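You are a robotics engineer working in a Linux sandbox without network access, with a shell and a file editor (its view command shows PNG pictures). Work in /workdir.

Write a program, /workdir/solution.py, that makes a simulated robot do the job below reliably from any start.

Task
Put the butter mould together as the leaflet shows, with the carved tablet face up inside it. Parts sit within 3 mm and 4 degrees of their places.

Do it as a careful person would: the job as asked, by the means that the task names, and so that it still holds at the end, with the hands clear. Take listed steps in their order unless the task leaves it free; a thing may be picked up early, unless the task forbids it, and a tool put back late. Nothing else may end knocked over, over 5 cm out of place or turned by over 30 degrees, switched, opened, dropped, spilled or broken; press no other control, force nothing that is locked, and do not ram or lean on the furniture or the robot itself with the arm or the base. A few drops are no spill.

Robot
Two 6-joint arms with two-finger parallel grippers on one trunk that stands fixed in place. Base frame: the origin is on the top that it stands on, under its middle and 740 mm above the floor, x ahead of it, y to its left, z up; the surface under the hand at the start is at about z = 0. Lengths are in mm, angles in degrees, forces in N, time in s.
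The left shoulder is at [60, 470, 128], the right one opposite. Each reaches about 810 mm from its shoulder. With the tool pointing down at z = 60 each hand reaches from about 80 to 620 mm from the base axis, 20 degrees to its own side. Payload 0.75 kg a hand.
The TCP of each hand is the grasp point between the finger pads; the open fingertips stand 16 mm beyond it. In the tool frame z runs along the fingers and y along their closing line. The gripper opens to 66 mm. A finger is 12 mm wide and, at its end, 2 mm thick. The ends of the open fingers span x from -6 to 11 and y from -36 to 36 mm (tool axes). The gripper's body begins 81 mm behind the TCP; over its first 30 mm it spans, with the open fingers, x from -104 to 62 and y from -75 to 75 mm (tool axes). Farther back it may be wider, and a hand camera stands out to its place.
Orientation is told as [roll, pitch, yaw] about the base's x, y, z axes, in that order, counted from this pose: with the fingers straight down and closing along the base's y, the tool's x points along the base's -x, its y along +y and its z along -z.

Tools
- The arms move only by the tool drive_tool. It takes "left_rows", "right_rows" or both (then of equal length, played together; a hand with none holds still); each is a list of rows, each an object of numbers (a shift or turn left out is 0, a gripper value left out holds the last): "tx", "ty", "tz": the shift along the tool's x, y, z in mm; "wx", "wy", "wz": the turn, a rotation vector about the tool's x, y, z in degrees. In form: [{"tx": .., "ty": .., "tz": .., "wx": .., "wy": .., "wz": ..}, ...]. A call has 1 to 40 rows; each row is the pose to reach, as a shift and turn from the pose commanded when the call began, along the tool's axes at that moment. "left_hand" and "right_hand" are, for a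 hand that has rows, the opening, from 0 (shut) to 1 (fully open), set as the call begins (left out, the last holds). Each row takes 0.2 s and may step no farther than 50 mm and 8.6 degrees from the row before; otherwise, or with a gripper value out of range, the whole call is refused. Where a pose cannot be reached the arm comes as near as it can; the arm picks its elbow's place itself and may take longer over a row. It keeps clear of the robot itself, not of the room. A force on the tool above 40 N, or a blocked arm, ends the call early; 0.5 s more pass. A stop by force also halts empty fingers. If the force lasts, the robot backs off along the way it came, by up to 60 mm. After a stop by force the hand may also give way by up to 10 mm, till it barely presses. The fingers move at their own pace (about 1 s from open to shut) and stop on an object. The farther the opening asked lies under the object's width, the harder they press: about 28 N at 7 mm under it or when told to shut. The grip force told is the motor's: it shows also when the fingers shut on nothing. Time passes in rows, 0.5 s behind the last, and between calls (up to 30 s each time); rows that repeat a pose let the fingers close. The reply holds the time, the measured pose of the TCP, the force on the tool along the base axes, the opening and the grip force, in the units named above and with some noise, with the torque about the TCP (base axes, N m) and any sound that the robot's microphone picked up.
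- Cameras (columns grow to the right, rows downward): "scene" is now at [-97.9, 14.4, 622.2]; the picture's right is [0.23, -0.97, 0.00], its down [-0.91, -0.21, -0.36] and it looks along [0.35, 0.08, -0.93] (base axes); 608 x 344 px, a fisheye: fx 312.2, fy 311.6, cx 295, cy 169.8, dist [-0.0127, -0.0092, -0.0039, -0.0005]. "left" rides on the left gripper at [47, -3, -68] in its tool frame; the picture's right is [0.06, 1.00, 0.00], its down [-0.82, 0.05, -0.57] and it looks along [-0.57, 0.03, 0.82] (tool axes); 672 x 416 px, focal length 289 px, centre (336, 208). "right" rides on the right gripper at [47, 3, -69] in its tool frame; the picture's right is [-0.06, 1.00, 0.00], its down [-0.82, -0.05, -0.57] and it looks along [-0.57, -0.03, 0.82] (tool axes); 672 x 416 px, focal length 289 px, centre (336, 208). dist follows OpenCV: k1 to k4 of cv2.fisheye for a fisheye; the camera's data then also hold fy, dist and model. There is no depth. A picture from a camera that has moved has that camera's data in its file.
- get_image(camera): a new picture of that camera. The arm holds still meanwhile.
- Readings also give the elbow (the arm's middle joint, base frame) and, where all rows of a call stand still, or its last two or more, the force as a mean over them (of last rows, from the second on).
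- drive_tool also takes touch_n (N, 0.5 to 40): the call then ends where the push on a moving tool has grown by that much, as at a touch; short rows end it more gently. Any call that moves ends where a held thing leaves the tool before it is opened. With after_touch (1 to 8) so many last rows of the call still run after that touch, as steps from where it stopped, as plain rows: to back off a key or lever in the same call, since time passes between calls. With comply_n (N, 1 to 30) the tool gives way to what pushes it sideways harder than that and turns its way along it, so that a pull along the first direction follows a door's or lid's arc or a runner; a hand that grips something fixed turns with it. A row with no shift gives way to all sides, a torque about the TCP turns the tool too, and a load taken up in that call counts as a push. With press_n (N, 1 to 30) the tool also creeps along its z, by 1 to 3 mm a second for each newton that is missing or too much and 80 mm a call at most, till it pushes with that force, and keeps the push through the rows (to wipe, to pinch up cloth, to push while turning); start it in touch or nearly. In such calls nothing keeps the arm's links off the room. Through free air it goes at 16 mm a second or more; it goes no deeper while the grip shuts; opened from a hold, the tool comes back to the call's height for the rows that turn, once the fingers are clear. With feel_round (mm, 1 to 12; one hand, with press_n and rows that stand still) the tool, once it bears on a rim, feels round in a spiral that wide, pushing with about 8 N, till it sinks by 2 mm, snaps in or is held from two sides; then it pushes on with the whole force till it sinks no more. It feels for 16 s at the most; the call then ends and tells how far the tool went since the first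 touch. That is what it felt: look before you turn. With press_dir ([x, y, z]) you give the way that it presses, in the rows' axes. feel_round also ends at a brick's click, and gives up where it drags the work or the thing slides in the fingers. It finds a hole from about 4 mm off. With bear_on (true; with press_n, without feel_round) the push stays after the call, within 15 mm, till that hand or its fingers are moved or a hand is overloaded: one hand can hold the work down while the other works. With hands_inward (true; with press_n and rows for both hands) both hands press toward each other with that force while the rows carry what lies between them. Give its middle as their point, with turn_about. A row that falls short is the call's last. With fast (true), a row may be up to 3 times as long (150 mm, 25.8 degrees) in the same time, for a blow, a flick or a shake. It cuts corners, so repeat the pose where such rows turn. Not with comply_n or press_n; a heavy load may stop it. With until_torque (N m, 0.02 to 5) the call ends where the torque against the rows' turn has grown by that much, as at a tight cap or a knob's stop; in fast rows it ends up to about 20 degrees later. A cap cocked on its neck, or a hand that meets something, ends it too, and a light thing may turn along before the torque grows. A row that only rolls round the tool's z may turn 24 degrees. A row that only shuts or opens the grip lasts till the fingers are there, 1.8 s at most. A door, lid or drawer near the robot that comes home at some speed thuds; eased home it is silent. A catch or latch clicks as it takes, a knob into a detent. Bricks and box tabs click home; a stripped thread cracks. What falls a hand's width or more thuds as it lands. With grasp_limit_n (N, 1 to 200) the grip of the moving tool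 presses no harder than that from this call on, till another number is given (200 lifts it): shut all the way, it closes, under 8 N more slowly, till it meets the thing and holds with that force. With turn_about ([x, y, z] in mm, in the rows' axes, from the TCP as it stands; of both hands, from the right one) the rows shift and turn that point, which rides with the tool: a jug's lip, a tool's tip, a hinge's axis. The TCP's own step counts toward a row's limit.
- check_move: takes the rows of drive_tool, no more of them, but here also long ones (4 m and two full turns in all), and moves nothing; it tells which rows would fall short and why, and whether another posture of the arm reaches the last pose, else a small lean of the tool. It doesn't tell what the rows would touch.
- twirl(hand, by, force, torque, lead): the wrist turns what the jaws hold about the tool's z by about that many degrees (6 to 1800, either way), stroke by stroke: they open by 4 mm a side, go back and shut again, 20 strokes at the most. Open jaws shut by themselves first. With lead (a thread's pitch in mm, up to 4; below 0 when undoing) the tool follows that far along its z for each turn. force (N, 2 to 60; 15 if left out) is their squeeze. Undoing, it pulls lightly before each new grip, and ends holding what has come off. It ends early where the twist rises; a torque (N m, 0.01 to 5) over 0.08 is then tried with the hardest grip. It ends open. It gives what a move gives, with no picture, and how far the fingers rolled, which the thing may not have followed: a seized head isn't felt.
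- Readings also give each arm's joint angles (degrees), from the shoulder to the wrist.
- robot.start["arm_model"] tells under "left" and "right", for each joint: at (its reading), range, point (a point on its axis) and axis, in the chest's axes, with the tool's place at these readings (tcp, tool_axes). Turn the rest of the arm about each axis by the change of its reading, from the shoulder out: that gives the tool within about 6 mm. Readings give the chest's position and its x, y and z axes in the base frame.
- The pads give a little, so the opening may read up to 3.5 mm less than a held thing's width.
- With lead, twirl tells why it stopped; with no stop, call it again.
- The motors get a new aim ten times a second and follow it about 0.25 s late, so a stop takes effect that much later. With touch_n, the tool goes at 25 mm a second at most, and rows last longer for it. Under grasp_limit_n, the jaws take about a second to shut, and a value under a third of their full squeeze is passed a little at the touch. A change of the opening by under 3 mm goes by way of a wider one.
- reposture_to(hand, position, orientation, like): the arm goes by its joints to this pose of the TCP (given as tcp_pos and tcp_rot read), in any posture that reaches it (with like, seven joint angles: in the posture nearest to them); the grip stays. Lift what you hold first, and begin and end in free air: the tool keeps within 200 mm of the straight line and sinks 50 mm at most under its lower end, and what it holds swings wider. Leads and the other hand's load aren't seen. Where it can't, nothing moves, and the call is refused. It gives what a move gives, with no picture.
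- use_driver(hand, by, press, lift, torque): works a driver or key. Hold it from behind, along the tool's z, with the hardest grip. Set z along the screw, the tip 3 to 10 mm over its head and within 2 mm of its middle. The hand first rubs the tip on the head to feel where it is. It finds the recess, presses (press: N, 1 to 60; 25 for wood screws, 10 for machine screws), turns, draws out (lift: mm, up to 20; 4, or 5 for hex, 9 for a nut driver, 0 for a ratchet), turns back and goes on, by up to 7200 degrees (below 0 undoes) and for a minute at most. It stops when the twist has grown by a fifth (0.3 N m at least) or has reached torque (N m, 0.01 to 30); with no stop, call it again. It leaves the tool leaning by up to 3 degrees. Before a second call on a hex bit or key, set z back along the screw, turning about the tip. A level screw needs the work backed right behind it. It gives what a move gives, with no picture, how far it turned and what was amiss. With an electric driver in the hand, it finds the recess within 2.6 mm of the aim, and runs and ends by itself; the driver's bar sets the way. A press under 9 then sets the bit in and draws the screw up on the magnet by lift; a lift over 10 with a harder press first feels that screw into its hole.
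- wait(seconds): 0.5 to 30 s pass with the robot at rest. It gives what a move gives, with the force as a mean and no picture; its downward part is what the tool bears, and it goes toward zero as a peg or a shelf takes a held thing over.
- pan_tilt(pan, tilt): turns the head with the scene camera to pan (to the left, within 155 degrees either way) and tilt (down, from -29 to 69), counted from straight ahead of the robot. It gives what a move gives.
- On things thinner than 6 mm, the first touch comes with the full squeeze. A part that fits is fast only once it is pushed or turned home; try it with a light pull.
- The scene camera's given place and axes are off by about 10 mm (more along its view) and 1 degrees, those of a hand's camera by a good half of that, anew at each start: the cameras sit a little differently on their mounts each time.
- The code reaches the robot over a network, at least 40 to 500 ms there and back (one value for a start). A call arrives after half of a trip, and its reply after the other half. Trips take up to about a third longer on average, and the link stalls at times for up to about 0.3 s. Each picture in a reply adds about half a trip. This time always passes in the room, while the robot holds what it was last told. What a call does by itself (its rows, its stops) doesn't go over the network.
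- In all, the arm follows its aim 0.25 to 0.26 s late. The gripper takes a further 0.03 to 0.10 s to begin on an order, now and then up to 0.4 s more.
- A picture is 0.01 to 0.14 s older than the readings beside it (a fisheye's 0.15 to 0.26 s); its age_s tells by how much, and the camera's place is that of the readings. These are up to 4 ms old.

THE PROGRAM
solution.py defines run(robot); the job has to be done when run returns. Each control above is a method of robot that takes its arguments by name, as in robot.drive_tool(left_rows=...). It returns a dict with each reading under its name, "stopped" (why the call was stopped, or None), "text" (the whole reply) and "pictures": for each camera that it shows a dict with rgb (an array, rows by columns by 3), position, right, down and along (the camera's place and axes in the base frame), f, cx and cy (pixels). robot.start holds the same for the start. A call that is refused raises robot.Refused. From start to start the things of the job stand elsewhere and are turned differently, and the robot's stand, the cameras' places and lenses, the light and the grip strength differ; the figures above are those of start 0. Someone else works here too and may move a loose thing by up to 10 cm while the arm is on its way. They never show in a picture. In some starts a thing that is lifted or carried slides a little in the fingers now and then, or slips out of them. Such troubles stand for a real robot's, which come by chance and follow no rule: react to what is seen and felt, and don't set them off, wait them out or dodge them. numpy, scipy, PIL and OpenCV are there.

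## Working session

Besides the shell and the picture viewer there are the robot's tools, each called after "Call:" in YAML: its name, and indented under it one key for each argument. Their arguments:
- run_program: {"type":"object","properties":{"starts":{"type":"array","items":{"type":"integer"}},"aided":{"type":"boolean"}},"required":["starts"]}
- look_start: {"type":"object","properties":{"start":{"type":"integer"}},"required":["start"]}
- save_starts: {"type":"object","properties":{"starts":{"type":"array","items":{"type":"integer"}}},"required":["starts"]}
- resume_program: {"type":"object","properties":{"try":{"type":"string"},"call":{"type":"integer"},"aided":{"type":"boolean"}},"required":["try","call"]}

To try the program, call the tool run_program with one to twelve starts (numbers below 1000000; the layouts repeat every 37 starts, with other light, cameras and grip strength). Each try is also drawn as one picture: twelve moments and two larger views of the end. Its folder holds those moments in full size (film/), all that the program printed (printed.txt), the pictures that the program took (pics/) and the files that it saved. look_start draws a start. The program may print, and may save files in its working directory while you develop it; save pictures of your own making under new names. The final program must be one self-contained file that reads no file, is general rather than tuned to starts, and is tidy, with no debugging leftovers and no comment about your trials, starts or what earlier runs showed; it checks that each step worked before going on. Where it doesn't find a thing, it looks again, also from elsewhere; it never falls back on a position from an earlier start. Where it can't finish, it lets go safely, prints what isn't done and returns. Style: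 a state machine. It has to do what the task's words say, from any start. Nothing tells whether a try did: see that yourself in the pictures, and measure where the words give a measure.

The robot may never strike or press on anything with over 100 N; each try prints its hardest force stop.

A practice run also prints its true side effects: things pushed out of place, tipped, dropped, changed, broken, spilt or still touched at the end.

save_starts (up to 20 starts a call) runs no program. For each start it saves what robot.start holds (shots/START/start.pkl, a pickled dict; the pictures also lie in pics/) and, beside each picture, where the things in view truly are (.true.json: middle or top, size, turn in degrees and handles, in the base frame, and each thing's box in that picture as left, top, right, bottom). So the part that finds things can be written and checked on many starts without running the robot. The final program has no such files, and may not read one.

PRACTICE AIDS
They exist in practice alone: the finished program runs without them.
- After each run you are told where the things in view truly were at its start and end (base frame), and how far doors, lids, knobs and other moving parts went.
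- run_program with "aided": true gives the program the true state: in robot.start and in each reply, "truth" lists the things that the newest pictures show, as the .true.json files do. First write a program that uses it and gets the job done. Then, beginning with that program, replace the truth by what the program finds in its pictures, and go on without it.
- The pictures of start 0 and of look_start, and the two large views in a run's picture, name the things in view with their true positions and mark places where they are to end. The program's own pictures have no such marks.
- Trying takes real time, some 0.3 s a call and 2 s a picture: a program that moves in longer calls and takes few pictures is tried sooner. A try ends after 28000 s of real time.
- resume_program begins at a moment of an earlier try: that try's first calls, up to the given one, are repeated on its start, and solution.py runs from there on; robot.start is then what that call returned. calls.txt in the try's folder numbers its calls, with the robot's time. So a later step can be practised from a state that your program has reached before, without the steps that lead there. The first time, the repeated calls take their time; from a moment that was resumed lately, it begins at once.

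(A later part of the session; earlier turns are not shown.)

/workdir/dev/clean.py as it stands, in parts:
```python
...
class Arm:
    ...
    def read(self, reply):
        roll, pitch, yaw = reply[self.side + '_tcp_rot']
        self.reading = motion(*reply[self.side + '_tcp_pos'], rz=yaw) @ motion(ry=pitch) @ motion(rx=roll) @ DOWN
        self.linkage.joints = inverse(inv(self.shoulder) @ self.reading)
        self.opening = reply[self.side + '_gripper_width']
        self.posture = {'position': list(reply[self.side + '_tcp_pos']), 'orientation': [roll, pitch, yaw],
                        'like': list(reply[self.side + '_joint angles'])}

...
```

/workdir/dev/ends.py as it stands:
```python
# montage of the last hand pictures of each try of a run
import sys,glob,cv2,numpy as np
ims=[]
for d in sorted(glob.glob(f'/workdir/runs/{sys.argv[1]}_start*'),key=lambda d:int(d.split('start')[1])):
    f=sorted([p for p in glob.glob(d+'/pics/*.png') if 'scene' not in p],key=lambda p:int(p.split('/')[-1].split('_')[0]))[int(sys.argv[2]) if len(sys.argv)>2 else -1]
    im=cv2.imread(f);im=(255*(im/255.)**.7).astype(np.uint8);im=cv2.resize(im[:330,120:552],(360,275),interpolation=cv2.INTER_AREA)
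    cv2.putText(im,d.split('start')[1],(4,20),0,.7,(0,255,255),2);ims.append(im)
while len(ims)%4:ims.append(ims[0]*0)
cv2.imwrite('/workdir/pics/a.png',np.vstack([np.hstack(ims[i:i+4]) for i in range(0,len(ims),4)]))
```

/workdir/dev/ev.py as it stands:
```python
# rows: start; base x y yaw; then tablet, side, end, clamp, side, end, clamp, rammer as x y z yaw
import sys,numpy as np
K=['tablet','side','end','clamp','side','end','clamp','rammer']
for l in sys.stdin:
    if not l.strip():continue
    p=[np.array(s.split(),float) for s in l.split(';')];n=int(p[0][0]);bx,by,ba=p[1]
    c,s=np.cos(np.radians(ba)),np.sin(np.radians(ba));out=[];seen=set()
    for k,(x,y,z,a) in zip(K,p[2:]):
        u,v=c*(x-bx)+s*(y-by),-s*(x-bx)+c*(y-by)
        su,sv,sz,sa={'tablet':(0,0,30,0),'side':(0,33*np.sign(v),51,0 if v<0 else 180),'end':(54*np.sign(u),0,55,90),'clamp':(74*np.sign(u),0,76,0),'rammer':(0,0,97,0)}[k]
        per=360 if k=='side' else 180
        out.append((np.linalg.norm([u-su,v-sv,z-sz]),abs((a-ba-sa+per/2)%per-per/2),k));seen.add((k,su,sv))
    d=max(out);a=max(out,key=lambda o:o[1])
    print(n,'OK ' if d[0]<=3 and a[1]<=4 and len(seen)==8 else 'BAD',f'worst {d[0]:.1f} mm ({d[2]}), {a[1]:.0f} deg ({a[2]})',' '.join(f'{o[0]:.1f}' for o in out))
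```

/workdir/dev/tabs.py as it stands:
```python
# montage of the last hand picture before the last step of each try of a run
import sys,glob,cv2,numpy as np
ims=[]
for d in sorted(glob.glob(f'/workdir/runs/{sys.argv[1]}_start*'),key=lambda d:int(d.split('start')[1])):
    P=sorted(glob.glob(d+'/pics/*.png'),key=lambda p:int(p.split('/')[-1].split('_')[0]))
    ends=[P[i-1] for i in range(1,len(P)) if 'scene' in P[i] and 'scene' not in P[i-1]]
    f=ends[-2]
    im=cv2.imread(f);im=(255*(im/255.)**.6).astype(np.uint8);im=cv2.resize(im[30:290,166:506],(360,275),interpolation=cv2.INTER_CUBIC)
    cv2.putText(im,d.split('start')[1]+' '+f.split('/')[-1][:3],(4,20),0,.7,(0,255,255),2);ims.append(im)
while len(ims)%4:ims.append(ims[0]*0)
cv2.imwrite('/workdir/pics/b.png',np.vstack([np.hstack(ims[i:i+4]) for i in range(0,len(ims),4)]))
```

Call:
run_program:
  starts: [243,244,245,246,247,248,249,250,251,252,253,254]

```text
start 243: the program ran to its end; ended at 604 s after 339 calls; force stops 0; side effects: none; picture: runs/050_start243/film.png
truly, at the start (base frame, mm): butter mould base middle [338.0, -22.0, 14.0], turned 95.0 degrees; carved tablet middle [225.0, -302.0, 9.0], turned 70.0 degrees; grooved side middle [127.0, 254.0, 38.0], turned -96.0 degrees; end board middle [315.0, 353.0, 34.0], turned -89.0 degrees; wooden clamp middle [256.0, -420.0, 23.0], turned -62.0 degrees; grooved side middle [182.0, 248.0, 38.0], turned -96.0 degrees; end board middle [316.0, 257.0, 34.0], turned -89.0 degrees; wooden clamp middle [357.0, -246.0, 23.0], turned -139.0 degrees; butter rammer middle [186.0, -56.0, 32.0], turned -104.0 degrees; end holder middle [316.0, 305.0, 8.0], turned -89.0 degrees; leaflet middle [568.0, 5.0, 133.0], turned -95.0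 degrees; side holder middle [154.0, 251.0, 8.0], turned -96.0 degrees
truly, at the end (base frame, mm): butter mould base middle [308.0, 44.0, 14.0], turned 135.0 degrees; grooved side middle [285.0, 21.0, 51.0], turned -45.0 degrees; end board middle [270.0, 83.0, 55.0], turned -135.0 degrees; wooden clamp middle [360.0, -9.0, 76.0], turned -45.0 degrees; grooved side middle [332.0, 67.0, 51.0], turned 135.0 degrees; end board middle [347.0, 6.0, 55.0], turned -135.0 degrees; wooden clamp middle [256.0, 96.0, 76.0], turned -45.0 degrees; butter rammer middle [308.0, 45.0, 97.0], turned -45.0 degrees; end holder middle [316.0, 306.0, 8.0], turned -90.0 degrees; side holder middle [154.0, 252.0, 8.0], turned -95.0 degrees
Held up in state GRASP: the tablet is not where it was seen.
The butter mould is together.

start 244: the program ran to its end; ended at 822 s after 425 calls; force stops 0; side effects: none; picture: runs/050_start244/film.png
truly, at the start (base frame, mm): butter mould base middle [194.0, -17.0, 14.0], turned 96.0 degrees; carved tablet middle [37.0, -205.0, 9.0], turned -146.0 degrees; grooved side middle [123.0, 270.0, 38.0], turned -62.0 degrees; end board middle [347.0, 339.0, 34.0], turned -71.0 degrees; wooden clamp middle [174.0, -258.0, 23.0], turned -46.0 degrees; grooved side middle [172.0, 296.0, 38.0], turned -62.0 degrees; end board middle [379.0, 249.0, 34.0], turned -71.0 degrees; wooden clamp middle [354.0, -418.0, 23.0], turned 65.0 degrees; butter rammer middle [340.0, -219.0, 32.0], turned 176.0 degrees; end holder middle [363.0, 294.0, 8.0], turned -71.0 degrees; leaflet middle [601.0, 39.0, 133.0], turned -92.0 degrees; side holder middle [147.0, 283.0, 8.0], turned -62.0 degrees
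truly, at the end (base frame, mm): butter mould base middle [197.0, -16.0, 14.0], turned 97.0 degrees; carved tablet middle [196.0, -16.0, 30.0], turned -83.0 degrees; grooved side middle [230.0, -12.0, 51.0], turned 97.0 degrees; end board middle [191.0, 38.0, 55.0], turned -173.0 degrees; wooden clamp middle [187.0, 57.0, 76.0], turned 97.0 degrees; grooved side middle [164.0, -20.0, 51.0], turned -83.0 degrees; end board middle [204.0, -70.0, 55.0], turned 7.0 degrees; wooden clamp middle [206.0, -89.0, 76.0], turned 97.0 degrees; butter rammer middle [196.0, -15.0, 97.0], turned -83.0 degrees; end holder middle [364.0, 296.0, 8.0], turned -70.0 degrees; side holder middle [147.0, 284.0, 8.0], turned -62.0 degrees
The butter mould is together.

start 245: the program ran to its end; ended at 574 s after 359 calls; force stops 0; side effects: none; picture: runs/050_start245/film.png
truly, at the start (base frame, mm): butter mould base middle [347.0, -97.0, 14.0], turned -3.0 degrees; carved tablet middle [366.0, -444.0, 9.0], turned -118.0 degrees; grooved side middle [239.0, 194.0, 38.0], turned -99.0 degrees; end board middle [421.0, 218.0, 34.0], turned -100.0 degrees; wooden clamp middle [85.0, -203.0, 23.0], turned -174.0 degrees; grooved side middle [294.0, 185.0, 38.0], turned -99.0 degrees; end board middle [404.0, 124.0, 34.0], turned -100.0 degrees; wooden clamp middle [121.0, -333.0, 23.0], turned 31.0 degrees; butter rammer middle [316.0, -242.0, 32.0], turned 167.0 degrees; end holder middle [412.0, 171.0, 8.0], turned -100.0 degrees; side holder middle [267.0, 190.0, 8.0], turned -99.0 degrees; leaflet middle [614.0, -4.0, 133.0], turned -77.0 degrees
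truly, at the end (base frame, mm): butter mould base middle [217.0, -22.0, 14.0], turned -15.0 degrees; carved tablet middle [217.0, -21.0, 30.0], turned -15.0 degrees; grooved side middle [208.0, -54.0, 51.0], turned -15.0 degrees; end board middle [269.0, -36.0, 55.0], turned 75.0 degrees; wooden clamp middle [145.0, -2.0, 76.0], turned 165.0 degrees; grooved side middle [225.0, 10.0, 51.0], turned 165.0 degrees; end board middle [164.0, -8.0, 55.0], turned -105.0 degrees; wooden clamp middle [288.0, -41.0, 76.0], turned -15.0 degrees; butter rammer middle [215.0, -22.0, 97.0], turned 165.0 degrees
Held up in state GRASP: the base is not where it was seen.
The butter mould is together.

start 246: the program ran to its end; ended at 597 s after 316 calls; force stops 0; side effects: none; picture: runs/050_start246/film.png
truly, at the start (base frame, mm): butter mould base middle [315.0, 29.0, 14.0], turned -61.0 degrees; carved tablet middle [148.0, -219.0, 9.0], turned -52.0 degrees; grooved side middle [187.0, 285.0, 38.0], turned -57.0 degrees; end board middle [363.0, 414.0, 34.0], turned -85.0 degrees; wooden clamp middle [230.0, -426.0, 23.0], turned 48.0 degrees; grooved side middle [234.0, 316.0, 38.0], turned -57.0 degrees; end board middle [372.0, 319.0, 34.0], turned -85.0 degrees; wooden clamp middle [441.0, -352.0, 23.0], turned -158.0 degrees; butter rammer middle [368.0, -160.0, 32.0], turned 175.0 degrees; leaflet middle [564.0, 127.0, 133.0], turned -94.0 degrees; side holder middle [210.0, 300.0, 8.0], turned -57.0 degrees; end holder middle [368.0, 366.0, 8.0], turned -85.0 degrees
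truly, at the end (base frame, mm): butter mould base middle [225.0, 7.0, 14.0], turned -44.0 degrees; carved tablet middle [225.0, 7.0, 30.0], turned -44.0 degrees; grooved side middle [202.0, -17.0, 51.0], turned -44.0 degrees; end board middle [264.0, -31.0, 55.0], turned -134.0 degrees; wooden clamp middle [278.0, -45.0, 76.0], turned 136.0 degrees; grooved side middle [249.0, 30.0, 51.0], turned 136.0 degrees; end board middle [187.0, 45.0, 55.0], turned -134.0 degrees; wooden clamp middle [172.0, 59.0, 76.0], turned -45.0 degrees; butter rammer middle [225.0, 8.0, 97.0], turned 135.0 degrees; end holder middle [368.0, 366.0, 8.0], turned -85.0 degrees; side holder middle [210.0, 301.0, 8.0], turned -57.0 degrees
The butter mould is together.

start 247: the program ran to its end; ended at 705 s after 351 calls; force stops 0; side effects: none; picture: runs/050_start247/film.png
truly, at the start (base frame, mm): butter mould base middle [243.0, -59.0, 14.0], turned 72.0 degrees; carved tablet middle [179.0, -312.0, 9.0], turned 168.0 degrees; grooved side middle [149.0, 207.0, 38.0], turned -81.0 degrees; end board middle [451.0, 164.0, 34.0], turned -95.0 degrees; wooden clamp middle [251.0, -383.0, 23.0], turned -105.0 degrees; grooved side middle [204.0, 216.0, 38.0], turned -81.0 degrees; end board middle [443.0, 68.0, 34.0], turned -95.0 degrees; wooden clamp middle [327.0, -457.0, 23.0], turned 66.0 degrees; butter rammer middle [407.0, -300.0, 32.0], turned 83.0 degrees; end holder middle [447.0, 116.0, 8.0], turned -95.0 degrees; side holder middle [176.0, 212.0, 8.0], turned -81.0 degrees; leaflet middle [629.0, -148.0, 133.0], turned -81.0 degrees
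truly, at the end (base frame, mm): butter mould base middle [199.0, -13.0, 14.0], turned 0.0 degrees; carved tablet middle [199.0, -13.0, 30.0], turned -180.0 degrees; grooved side middle [199.0, -47.0, 51.0], turned 0.0 degrees; end board middle [145.0, -13.0, 55.0], turned -90.0 degrees; wooden clamp middle [125.0, -14.0, 76.0], turned 0.0 degrees; grooved side middle [199.0, 20.0, 51.0], turned -180.0 degrees; end board middle [253.0, -13.0, 55.0], turned -90.0 degrees; wooden clamp middle [273.0, -13.0, 76.0], turned -180.0 degrees; butter rammer middle [198.0, -12.0, 97.0], turned -180.0 degrees
Held up in state CHECK: the side does not sit right.
The butter mould is together.

start 248: the program ran to its end; ended at 539 s after 295 calls; force stops 0; side effects: none; picture: runs/050_start248/film.png
truly, at the start (base frame, mm): butter mould base middle [156.0, -1.0, 14.0], turned 78.0 degrees; carved tablet middle [291.0, -188.0, 9.0], turned 23.0 degrees; grooved side middle [165.0, 289.0, 38.0], turned -91.0 degrees; end board middle [293.0, 386.0, 34.0], turned -92.0 degrees; wooden clamp middle [421.0, -264.0, 23.0], turned 25.0 degrees; grooved side middle [221.0, 288.0, 38.0], turned -91.0 degrees; end board middle [290.0, 290.0, 34.0], turned -92.0 degrees; wooden clamp middle [291.0, -368.0, 23.0], turned -30.0 degrees; butter rammer middle [377.0, -12.0, 32.0], turned 145.0 degrees; end holder middle [292.0, 338.0, 8.0], turned -92.0 degrees; side holder middle [193.0, 289.0, 8.0], turned -91.0 degrees; leaflet middle [620.0, 6.0, 133.0], turned -97.0 degrees
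truly, at the end (base frame, mm): butter mould base middle [156.0, -1.0, 14.0], turned 78.0 degrees; grooved side middle [124.0, 6.0, 51.0], turned -102.0 degrees; wooden clamp middle [140.0, -73.0, 76.0], turned 78.0 degrees; grooved side middle [189.0, -7.0, 51.0], turned 78.0 degrees; wooden clamp middle [171.0, 72.0, 76.0], turned 78.0 degrees; butter rammer middle [156.0, -2.0, 97.0], turned 78.0 degrees; end holder middle [292.0, 338.0, 8.0], turned -93.0 degrees; side holder middle [193.0, 290.0, 8.0], turned -91.0 degrees
Held up in state GRASP: the rammer is not where it was seen.
The butter mould is together.

start 249: the program ran to its end; ended at 572 s after 313 calls; force stops 0; side effects: none; picture: runs/050_start249/film.png
truly, at the start (base frame, mm): butter mould base middle [158.0, -9.0, 14.0], turned 102.0 degrees; carved tablet middle [93.0, -227.0, 9.0], turned 101.0 degrees; grooved side middle [91.0, 278.0, 38.0], turned -86.0 degrees; end board middle [308.0, 303.0, 34.0], turned -108.0 degrees; wooden clamp middle [462.0, -217.0, 23.0], turned -59.0 degrees; grooved side middle [147.0, 282.0, 38.0], turned -86.0 degrees; end board middle [278.0, 212.0, 34.0], turned -108.0 degrees; wooden clamp middle [249.0, -187.0, 23.0], turned -65.0 degrees; butter rammer middle [355.0, -64.0, 32.0], turned 71.0 degrees; end holder middle [293.0, 257.0, 8.0], turned -108.0 degrees; leaflet middle [529.0, 89.0, 133.0], turned -89.0 degrees; side holder middle [119.0, 280.0, 8.0], turned -86.0 degrees
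truly, at the end (base frame, mm): butter mould base middle [158.0, -7.0, 14.0], turned 101.0 degrees; carved tablet middle [158.0, -7.0, 30.0], turned 101.0 degrees; grooved side middle [126.0, -13.0, 51.0], turned -79.0 degrees; end board middle [149.0, 46.0, 55.0], turned -170.0 degrees; wooden clamp middle [145.0, 66.0, 76.0], turned -80.0 degrees; grooved side middle [191.0, -1.0, 51.0], turned 101.0 degrees; end board middle [168.0, -60.0, 55.0], turned -170.0 degrees; wooden clamp middle [172.0, -80.0, 76.0], turned -80.0 degrees; butter rammer middle [158.0, -6.0, 97.0], turned 100.0 degrees; end holder middle [294.0, 258.0, 8.0], turned -109.0 degrees; side holder middle [119.0, 280.0, 8.0], turned -86.0 degrees
The butter mould is together.

start 250: the program ran to its end; ended at 647 s after 345 calls; force stops 0; side effects: none; picture: runs/050_start250/film.png
truly, at the start (base frame, mm): butter mould base middle [367.0, 17.0, 14.0], turned 147.0 degrees; carved tablet middle [221.0, -207.0, 9.0], turned 90.0 degrees; grooved side middle [183.0, 328.0, 38.0], turned -125.0 degrees; end board middle [426.0, 388.0, 34.0], turned -56.0 degrees; wooden clamp middle [148.0, -38.0, 23.0], turned -42.0 degrees; grooved side middle [229.0, 296.0, 38.0], turned -125.0 degrees; end board middle [479.0, 308.0, 34.0], turned -56.0 degrees; wooden clamp middle [236.0, -303.0, 23.0], turned 67.0 degrees; butter rammer middle [380.0, -231.0, 32.0], turned 83.0 degrees; side holder middle [206.0, 312.0, 8.0], turned -125.0 degrees; end holder middle [452.0, 348.0, 8.0], turned -56.0 degrees; leaflet middle [624.0, -49.0, 133.0], turned -85.0 degrees
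truly, at the end (base frame, mm): butter mould base middle [289.0, 19.0, 14.0], turned 89.0 degrees; carved tablet middle [289.0, 19.0, 30.0], turned 89.0 degrees; grooved side middle [256.0, 19.0, 51.0], turned -91.0 degrees; end board middle [290.0, 73.0, 55.0], turned 179.0 degrees; wooden clamp middle [289.0, 92.0, 76.0], turned -91.0 degrees; grooved side middle [322.0, 18.0, 51.0], turned 89.0 degrees; end board middle [289.0, -35.0, 55.0], turned -1.0 degrees; wooden clamp middle [288.0, -56.0, 76.0], turned 89.0 degrees; butter rammer middle [290.0, 19.0, 97.0], turned 90.0 degrees; end holder middle [452.0, 347.0, 8.0], turned -57.0 degrees; side holder middle [207.0, 311.0, 8.0], turned -125.0 degrees
Held up in state GRASP: the tablet is not where it was seen.
The butter mould is together.

start 251: the program ran to its end; ended at 497 s after 273 calls; force stops 0; side effects: none; picture: runs/050_start251/film.png
truly, at the start (base frame, mm): butter mould base middle [184.0, 22.0, 14.0], turned -57.0 degrees; carved tablet middle [205.0, -247.0, 9.0], turned -163.0 degrees; grooved side middle [182.0, 280.0, 38.0], turned -87.0 degrees; end board middle [320.0, 362.0, 34.0], turned -78.0 degrees; wooden clamp middle [330.0, -378.0, 23.0], turned 38.0 degrees; grooved side middle [238.0, 284.0, 38.0], turned -87.0 degrees; end board middle [339.0, 268.0, 34.0], turned -78.0 degrees; wooden clamp middle [113.0, -155.0, 23.0], turned -69.0 degrees; butter rammer middle [354.0, -203.0, 32.0], turned -50.0 degrees; leaflet middle [564.0, 54.0, 133.0], turned -82.0 degrees; end holder middle [329.0, 315.0, 8.0], turned -78.0 degrees; side holder middle [210.0, 282.0, 8.0], turned -87.0 degrees
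truly, at the end (base frame, mm): butter mould base middle [184.0, 21.0, 14.0], turned -58.0 degrees; carved tablet middle [184.0, 21.0, 30.0], turned -58.0 degrees; grooved side middle [156.0, 3.0, 51.0], turned -58.0 degrees; end board middle [155.0, 67.0, 55.0], turned -148.0 degrees; wooden clamp middle [145.0, 83.0, 76.0], turned 122.0 degrees; grooved side middle [212.0, 39.0, 51.0], turned 122.0 degrees; end board middle [213.0, -24.0, 55.0], turned -148.0 degrees; wooden clamp middle [224.0, -42.0, 76.0], turned -58.0 degrees; butter rammer middle [184.0, 22.0, 97.0], turned 122.0 degrees; end holder middle [329.0, 315.0, 8.0], turned -78.0 degrees; side holder middle [208.0, 283.0, 8.0], turned -86.0 degrees
The butter mould is together.

start 252: the program ran to its end; ended at 506 s after 275 calls; force stops 0; side effects: none; picture: runs/050_start252/film.png
truly, at the start (base frame, mm): butter mould base middle [166.0, 46.0, 14.0], turned -74.0 degrees; carved tablet middle [348.0, 123.0, 9.0], turned 171.0 degrees; grooved side middle [262.0, 356.0, 38.0], turned -89.0 degrees; end board middle [462.0, 354.0, 34.0], turned -104.0 degrees; wooden clamp middle [328.0, -460.0, 23.0], turned 31.0 degrees; grooved side middle [318.0, 357.0, 38.0], turned -89.0 degrees; end board middle [438.0, 261.0, 34.0], turned -104.0 degrees; wooden clamp middle [354.0, 23.0, 23.0], turned -56.0 degrees; butter rammer middle [291.0, -281.0, 32.0], turned -14.0 degrees; end holder middle [450.0, 307.0, 8.0], turned -104.0 degrees; side holder middle [290.0, 356.0, 8.0], turned -89.0 degrees; leaflet middle [626.0, 1.0, 133.0], turned -94.0 degrees
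truly, at the end (base frame, mm): butter mould base middle [164.0, 48.0, 14.0], turned -74.0 degrees; carved tablet middle [164.0, 48.0, 30.0], turned 106.0 degrees; grooved side middle [133.0, 39.0, 51.0], turned -74.0 degrees; end board middle [149.0, 100.0, 55.0], turned -164.0 degrees; wooden clamp middle [186.0, -23.0, 76.0], turned 106.0 degrees; grooved side middle [196.0, 57.0, 51.0], turned 106.0 degrees; end board middle [179.0, -4.0, 55.0], turned -164.0 degrees; wooden clamp middle [144.0, 119.0, 76.0], turned -74.0 degrees; butter rammer middle [165.0, 48.0, 97.0], turned -74.0 degrees; side holder middle [288.0, 357.0, 8.0], turned -89.0 degrees; end holder middle [449.0, 307.0, 8.0], turned -104.0 degrees
The butter mould is together.

start 253: the program ran to its end; ended at 605 s after 329 calls; force stops 0; side effects: none; picture: runs/050_start253/film.png
truly, at the start (base frame, mm): butter mould base middle [205.0, -64.0, 14.0], turned -102.0 degrees; carved tablet middle [146.0, -270.0, 9.0], turned 129.0 degrees; grooved side middle [136.0, 227.0, 38.0], turned -97.0 degrees; end board middle [333.0, 315.0, 34.0], turned -105.0 degrees; wooden clamp middle [424.0, -146.0, 23.0], turned 72.0 degrees; grooved side middle [192.0, 221.0, 38.0], turned -97.0 degrees; end board middle [309.0, 222.0, 34.0], turned -105.0 degrees; wooden clamp middle [460.0, -433.0, 23.0], turned -79.0 degrees; butter rammer middle [329.0, -373.0, 32.0], turned 71.0 degrees; end holder middle [321.0, 269.0, 8.0], turned -105.0 degrees; leaflet middle [621.0, 53.0, 133.0], turned -90.0 degrees; side holder middle [164.0, 224.0, 8.0], turned -97.0 degrees
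truly, at the end (base frame, mm): butter mould base middle [203.0, -1.0, 14.0], turned 179.0 degrees; carved tablet middle [203.0, -1.0, 30.0], turned 179.0 degrees; grooved side middle [202.0, -34.0, 51.0], turned -1.0 degrees; end board middle [257.0, -2.0, 55.0], turned -91.0 degrees; wooden clamp middle [277.0, -3.0, 76.0], turned 179.0 degrees; grooved side middle [203.0, 32.0, 51.0], turned 179.0 degrees; end board middle [148.0, 0.0, 55.0], turned -91.0 degrees; wooden clamp middle [129.0, 0.0, 76.0], turned -1.0 degrees; butter rammer middle [203.0, 0.0, 97.0], turned 179.0 degrees; end holder middle [320.0, 269.0, 8.0], turned -104.0 degrees
Held up in state CHECK: the side does not sit right.
The butter mould is together.

start 254: the program ran to its end; ended at 766 s after 413 calls; force stops 0; side effects: none; picture: runs/050_start254/film.png
truly, at the start (base frame, mm): butter mould base middle [365.0, 12.0, 14.0], turned -52.0 degrees; carved tablet middle [158.0, -53.0, 9.0], turned -59.0 degrees; grooved side middle [154.0, 268.0, 38.0], turned -82.0 degrees; end board middle [367.0, 322.0, 34.0], turned -57.0 degrees; wooden clamp middle [434.0, -279.0, 23.0], turned 38.0 degrees; grooved side middle [209.0, 276.0, 38.0], turned -82.0 degrees; end board middle [420.0, 242.0, 34.0], turned -57.0 degrees; wooden clamp middle [312.0, -339.0, 23.0], turned -5.0 degrees; butter rammer middle [212.0, -229.0, 32.0], turned 160.0 degrees; end holder middle [393.0, 282.0, 8.0], turned -57.0 degrees; side holder middle [181.0, 272.0, 8.0], turned -82.0 degrees; leaflet middle [630.0, 36.0, 133.0], turned -89.0 degrees
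truly, at the end (base frame, mm): butter mould base middle [277.0, 12.0, 14.0], turned -46.0 degrees; carved tablet middle [277.0, 12.0, 30.0], turned -46.0 degrees; grooved side middle [253.0, -11.0, 51.0], turned -46.0 degrees; end board middle [240.0, 51.0, 55.0], turned -136.0 degrees; wooden clamp middle [328.0, -42.0, 76.0], turned 134.0 degrees; grooved side middle [301.0, 35.0, 51.0], turned 134.0 degrees; end board middle [315.0, -27.0, 55.0], turned -136.0 degrees; wooden clamp middle [225.0, 66.0, 76.0], turned 134.0 degrees; butter rammer middle [277.0, 12.0, 97.0], turned -46.0 degrees; end holder middle [395.0, 283.0, 8.0], turned -57.0 degrees; side holder middle [181.0, 273.0, 8.0], turned -82.0 degrees
Held up in state GRASP: the base is not where it was seen.
Held up in state CARRY: the tablet slipped from the fingers.
The butter mould is together.
```

```bash
cd /workdir; python3 - <<'E'
s=open('dev/ev.py').read()
s=s.replace("    for k,(x,y,z,a) in zip(K,p[2:]):\n","    gone=[k for k,q in zip(K,p[2:]) if not len(q)]\n    for k,(x,y,z,a) in [(k,q) for k,q in zip(K,p[2:]) if len(q)]:\n").replace("len(seen)==8","len(seen)==8-len(gone)").replace("for o in out))","for o in out),'NOT LISTED:'*bool(gone),*gone)")
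open('dev/ev.py','w').write(s)
E
python3 dev/ev.py <<'E'
243;308 44 135;;285 21 51 -45;270 83 55 -135;360 -9 76 -45;332 67 51 135;347 6 55 -135;256 96 76 -45;308 45 97 -45
244;197 -16 97;196 -16 30 -83;230 -12 51 97;191 38 55 -173;187 57 76 97;164 -20 51 -83;204 -70 55 7;206 -89 76 97;196 -15 97 -83
245;217 -22 -15;217 -21 30 -15;208 -54 51 -15;269 -36 55 75;145 -2 76 165;225 10 51 165;164 -8 55 -105;288 -41 76 -15;215 -22 97 165
246;225 7 -44;225 7 30 -44;202 -17 51 -44;264 -31 55 -134;278 -45 76 136;249 30 51 136;187 45 55 -134;172 59 76 -45;225 8 97 135
247;199 -13 0;199 -13 30 -180;199 -47 51 0;145 -13 55 -90;125 -14 76 0;199 20 51 -180;253 -13 55 -90;273 -13 76 -180;198 -12 97 -180
248;156 -1 78;;124 6 51 -102;;140 -73 76 78;189 -7 51 78;;171 72 76 78;156 -2 97 78
249;158 -7 101;158 -7 30 101;126 -13 51 -79;149 46 55 -170;145 66 76 -80;191 -1 51 101;168 -60 55 -170;172 -80 76 -80;158 -6 97 100
250;289 19 89;289 19 30 89;256 19 51 -91;290 73 55 179;289 92 76 -91;322 18 51 89;289 -35 55 -1;288 -56 76 89;290 19 97 90
251;184 21 -58;184 21 30 -58;156 3 51 -58;155 67 55 -148;145 83 76 122;212 39 51 122;213 -24 55 -148;224 -42 76 -58;184 22 97 122
252;164 48 -74;164 48 30 106;133 39 51 -74;149 100 55 -164;186 -23 76 106;196 57 51 106;179 -4 55 -164;144 119 76 -74;165 48 97 -74
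253;203 -1 179;203 -1 30 179;202 -34 51 -1;257 -2 55 -91;277 -3 76 179;203 32 51 179;148 0 55 -91;129 0 76 -1;203 0 97 179
254;277 12 -46;277 12 30 -46;253 -11 51 -46;240 51 55 -136;328 -42 76 134;301 35 51 134;315 -27 55 -136;225 66 76 134;277 12 97 -46
E
python3 dev/ends.py 050; sed -i 's/f=ends\[-2\]/f=ends[-2-open(d+"\/printed.txt").read().count("the rammer is not")]/' dev/tabs.py; python3 dev/tabs.py 050
```

```text
243 OK  worst 1.0 mm (rammer), 0 deg (side) 0.5 0.8 0.7 0.7 0.8 0.5 1.0 NOT LISTED: tablet
244 OK  worst 1.4 mm (rammer), 0 deg (tablet) 1.0 0.2 0.7 1.1 0.2 0.6 0.4 1.4 
245 OK  worst 2.0 mm (rammer), 0 deg (tablet) 1.0 0.5 0.2 1.0 0.6 0.8 0.5 2.0 
246 OK  worst 1.3 mm (side), 1 deg (clamp) 0.0 0.3 0.5 0.6 1.3 1.0 0.6 1.0 
247 OK  worst 1.4 mm (rammer), 0 deg (tablet) 0.0 1.0 0.0 1.0 0.0 0.0 0.0 1.4 
248 OK  worst 1.1 mm (side), 0 deg (side) 0.3 0.7 1.1 0.7 1.0 NOT LISTED: tablet end end
249 OK  worst 1.3 mm (end), 1 deg (end) 0.0 0.5 1.3 1.2 0.7 0.3 0.4 1.0 
250 OK  worst 1.6 mm (clamp), 1 deg (rammer) 0.0 0.6 0.1 1.6 0.4 0.9 1.1 1.0 
251 OK  worst 1.0 mm (rammer), 0 deg (tablet) 0.0 0.5 0.4 0.8 0.5 0.9 0.8 1.0 
252 OK  worst 1.6 mm (clamp), 0 deg (tablet) 0.0 0.7 0.1 1.6 0.3 0.1 0.4 1.0 
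253 OK  worst 1.0 mm (end), 0 deg (tablet) 0.0 0.4 0.1 0.7 0.6 1.0 0.3 1.0 
254 OK  worst 1.0 mm (clamp), 0 deg (tablet) 0.0 0.3 0.5 0.9 0.3 0.5 1.0 0.0 
```

View /workdir/pics/a.png

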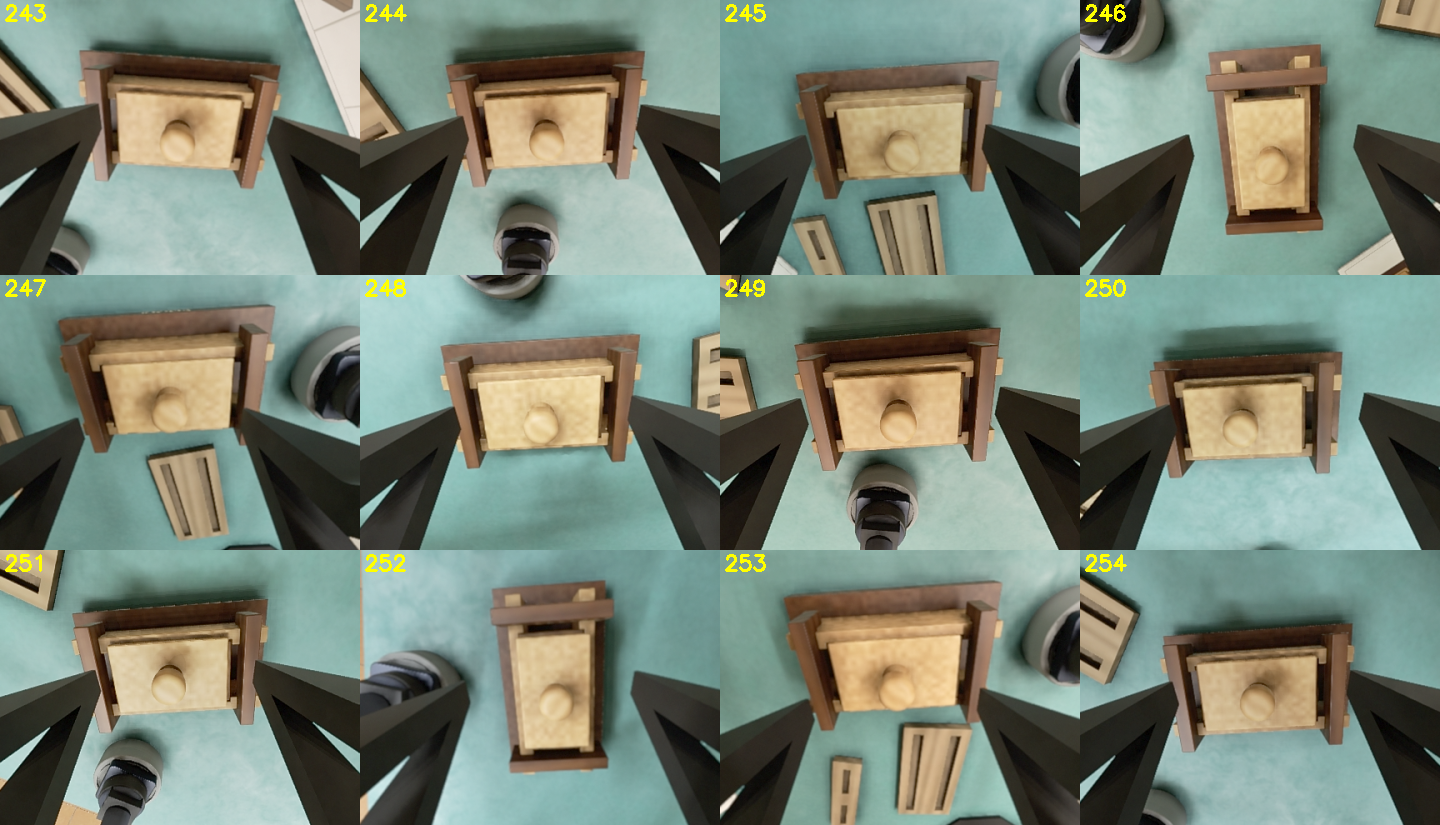

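View /workdir/pics/b.png

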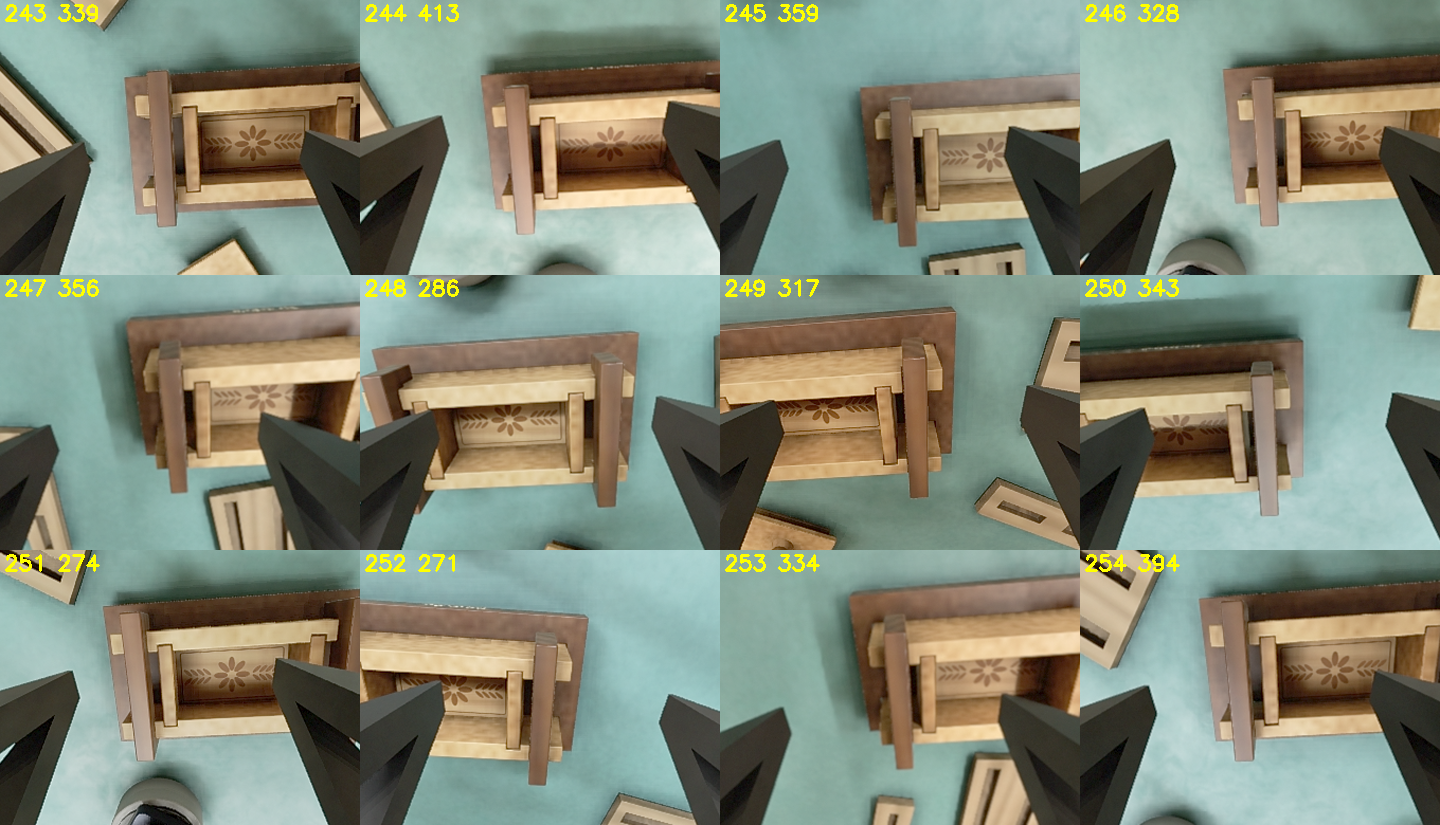

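```bash
cd /workdir; python3 - <<'E'
import cv2,numpy as np
L=[(242,'292_right'),(242,'298_right'),(242,'303_right'),(242,'326_right'),(238,'187_left'),(238,'193_left'),(238,'196_left'),(238,'202_left'),(238,'229_left')]
ims=[]
for s,n in L:
    im=cv2.imread(f'runs/049_start{s}/pics/{n}.png');im=(255*(im/255.)**.7).astype(np.uint8);im=cv2.resize(im,(560,346))
    cv2.putText(im,f'{s} {n}',(4,20),0,.7,(0,255,255),2);ims.append(im)
cv2.imwrite('pics/c.png',np.vstack([np.hstack(ims[i:i+3]) for i in (0,3,6)]))
E
```

```text
(no output)
```

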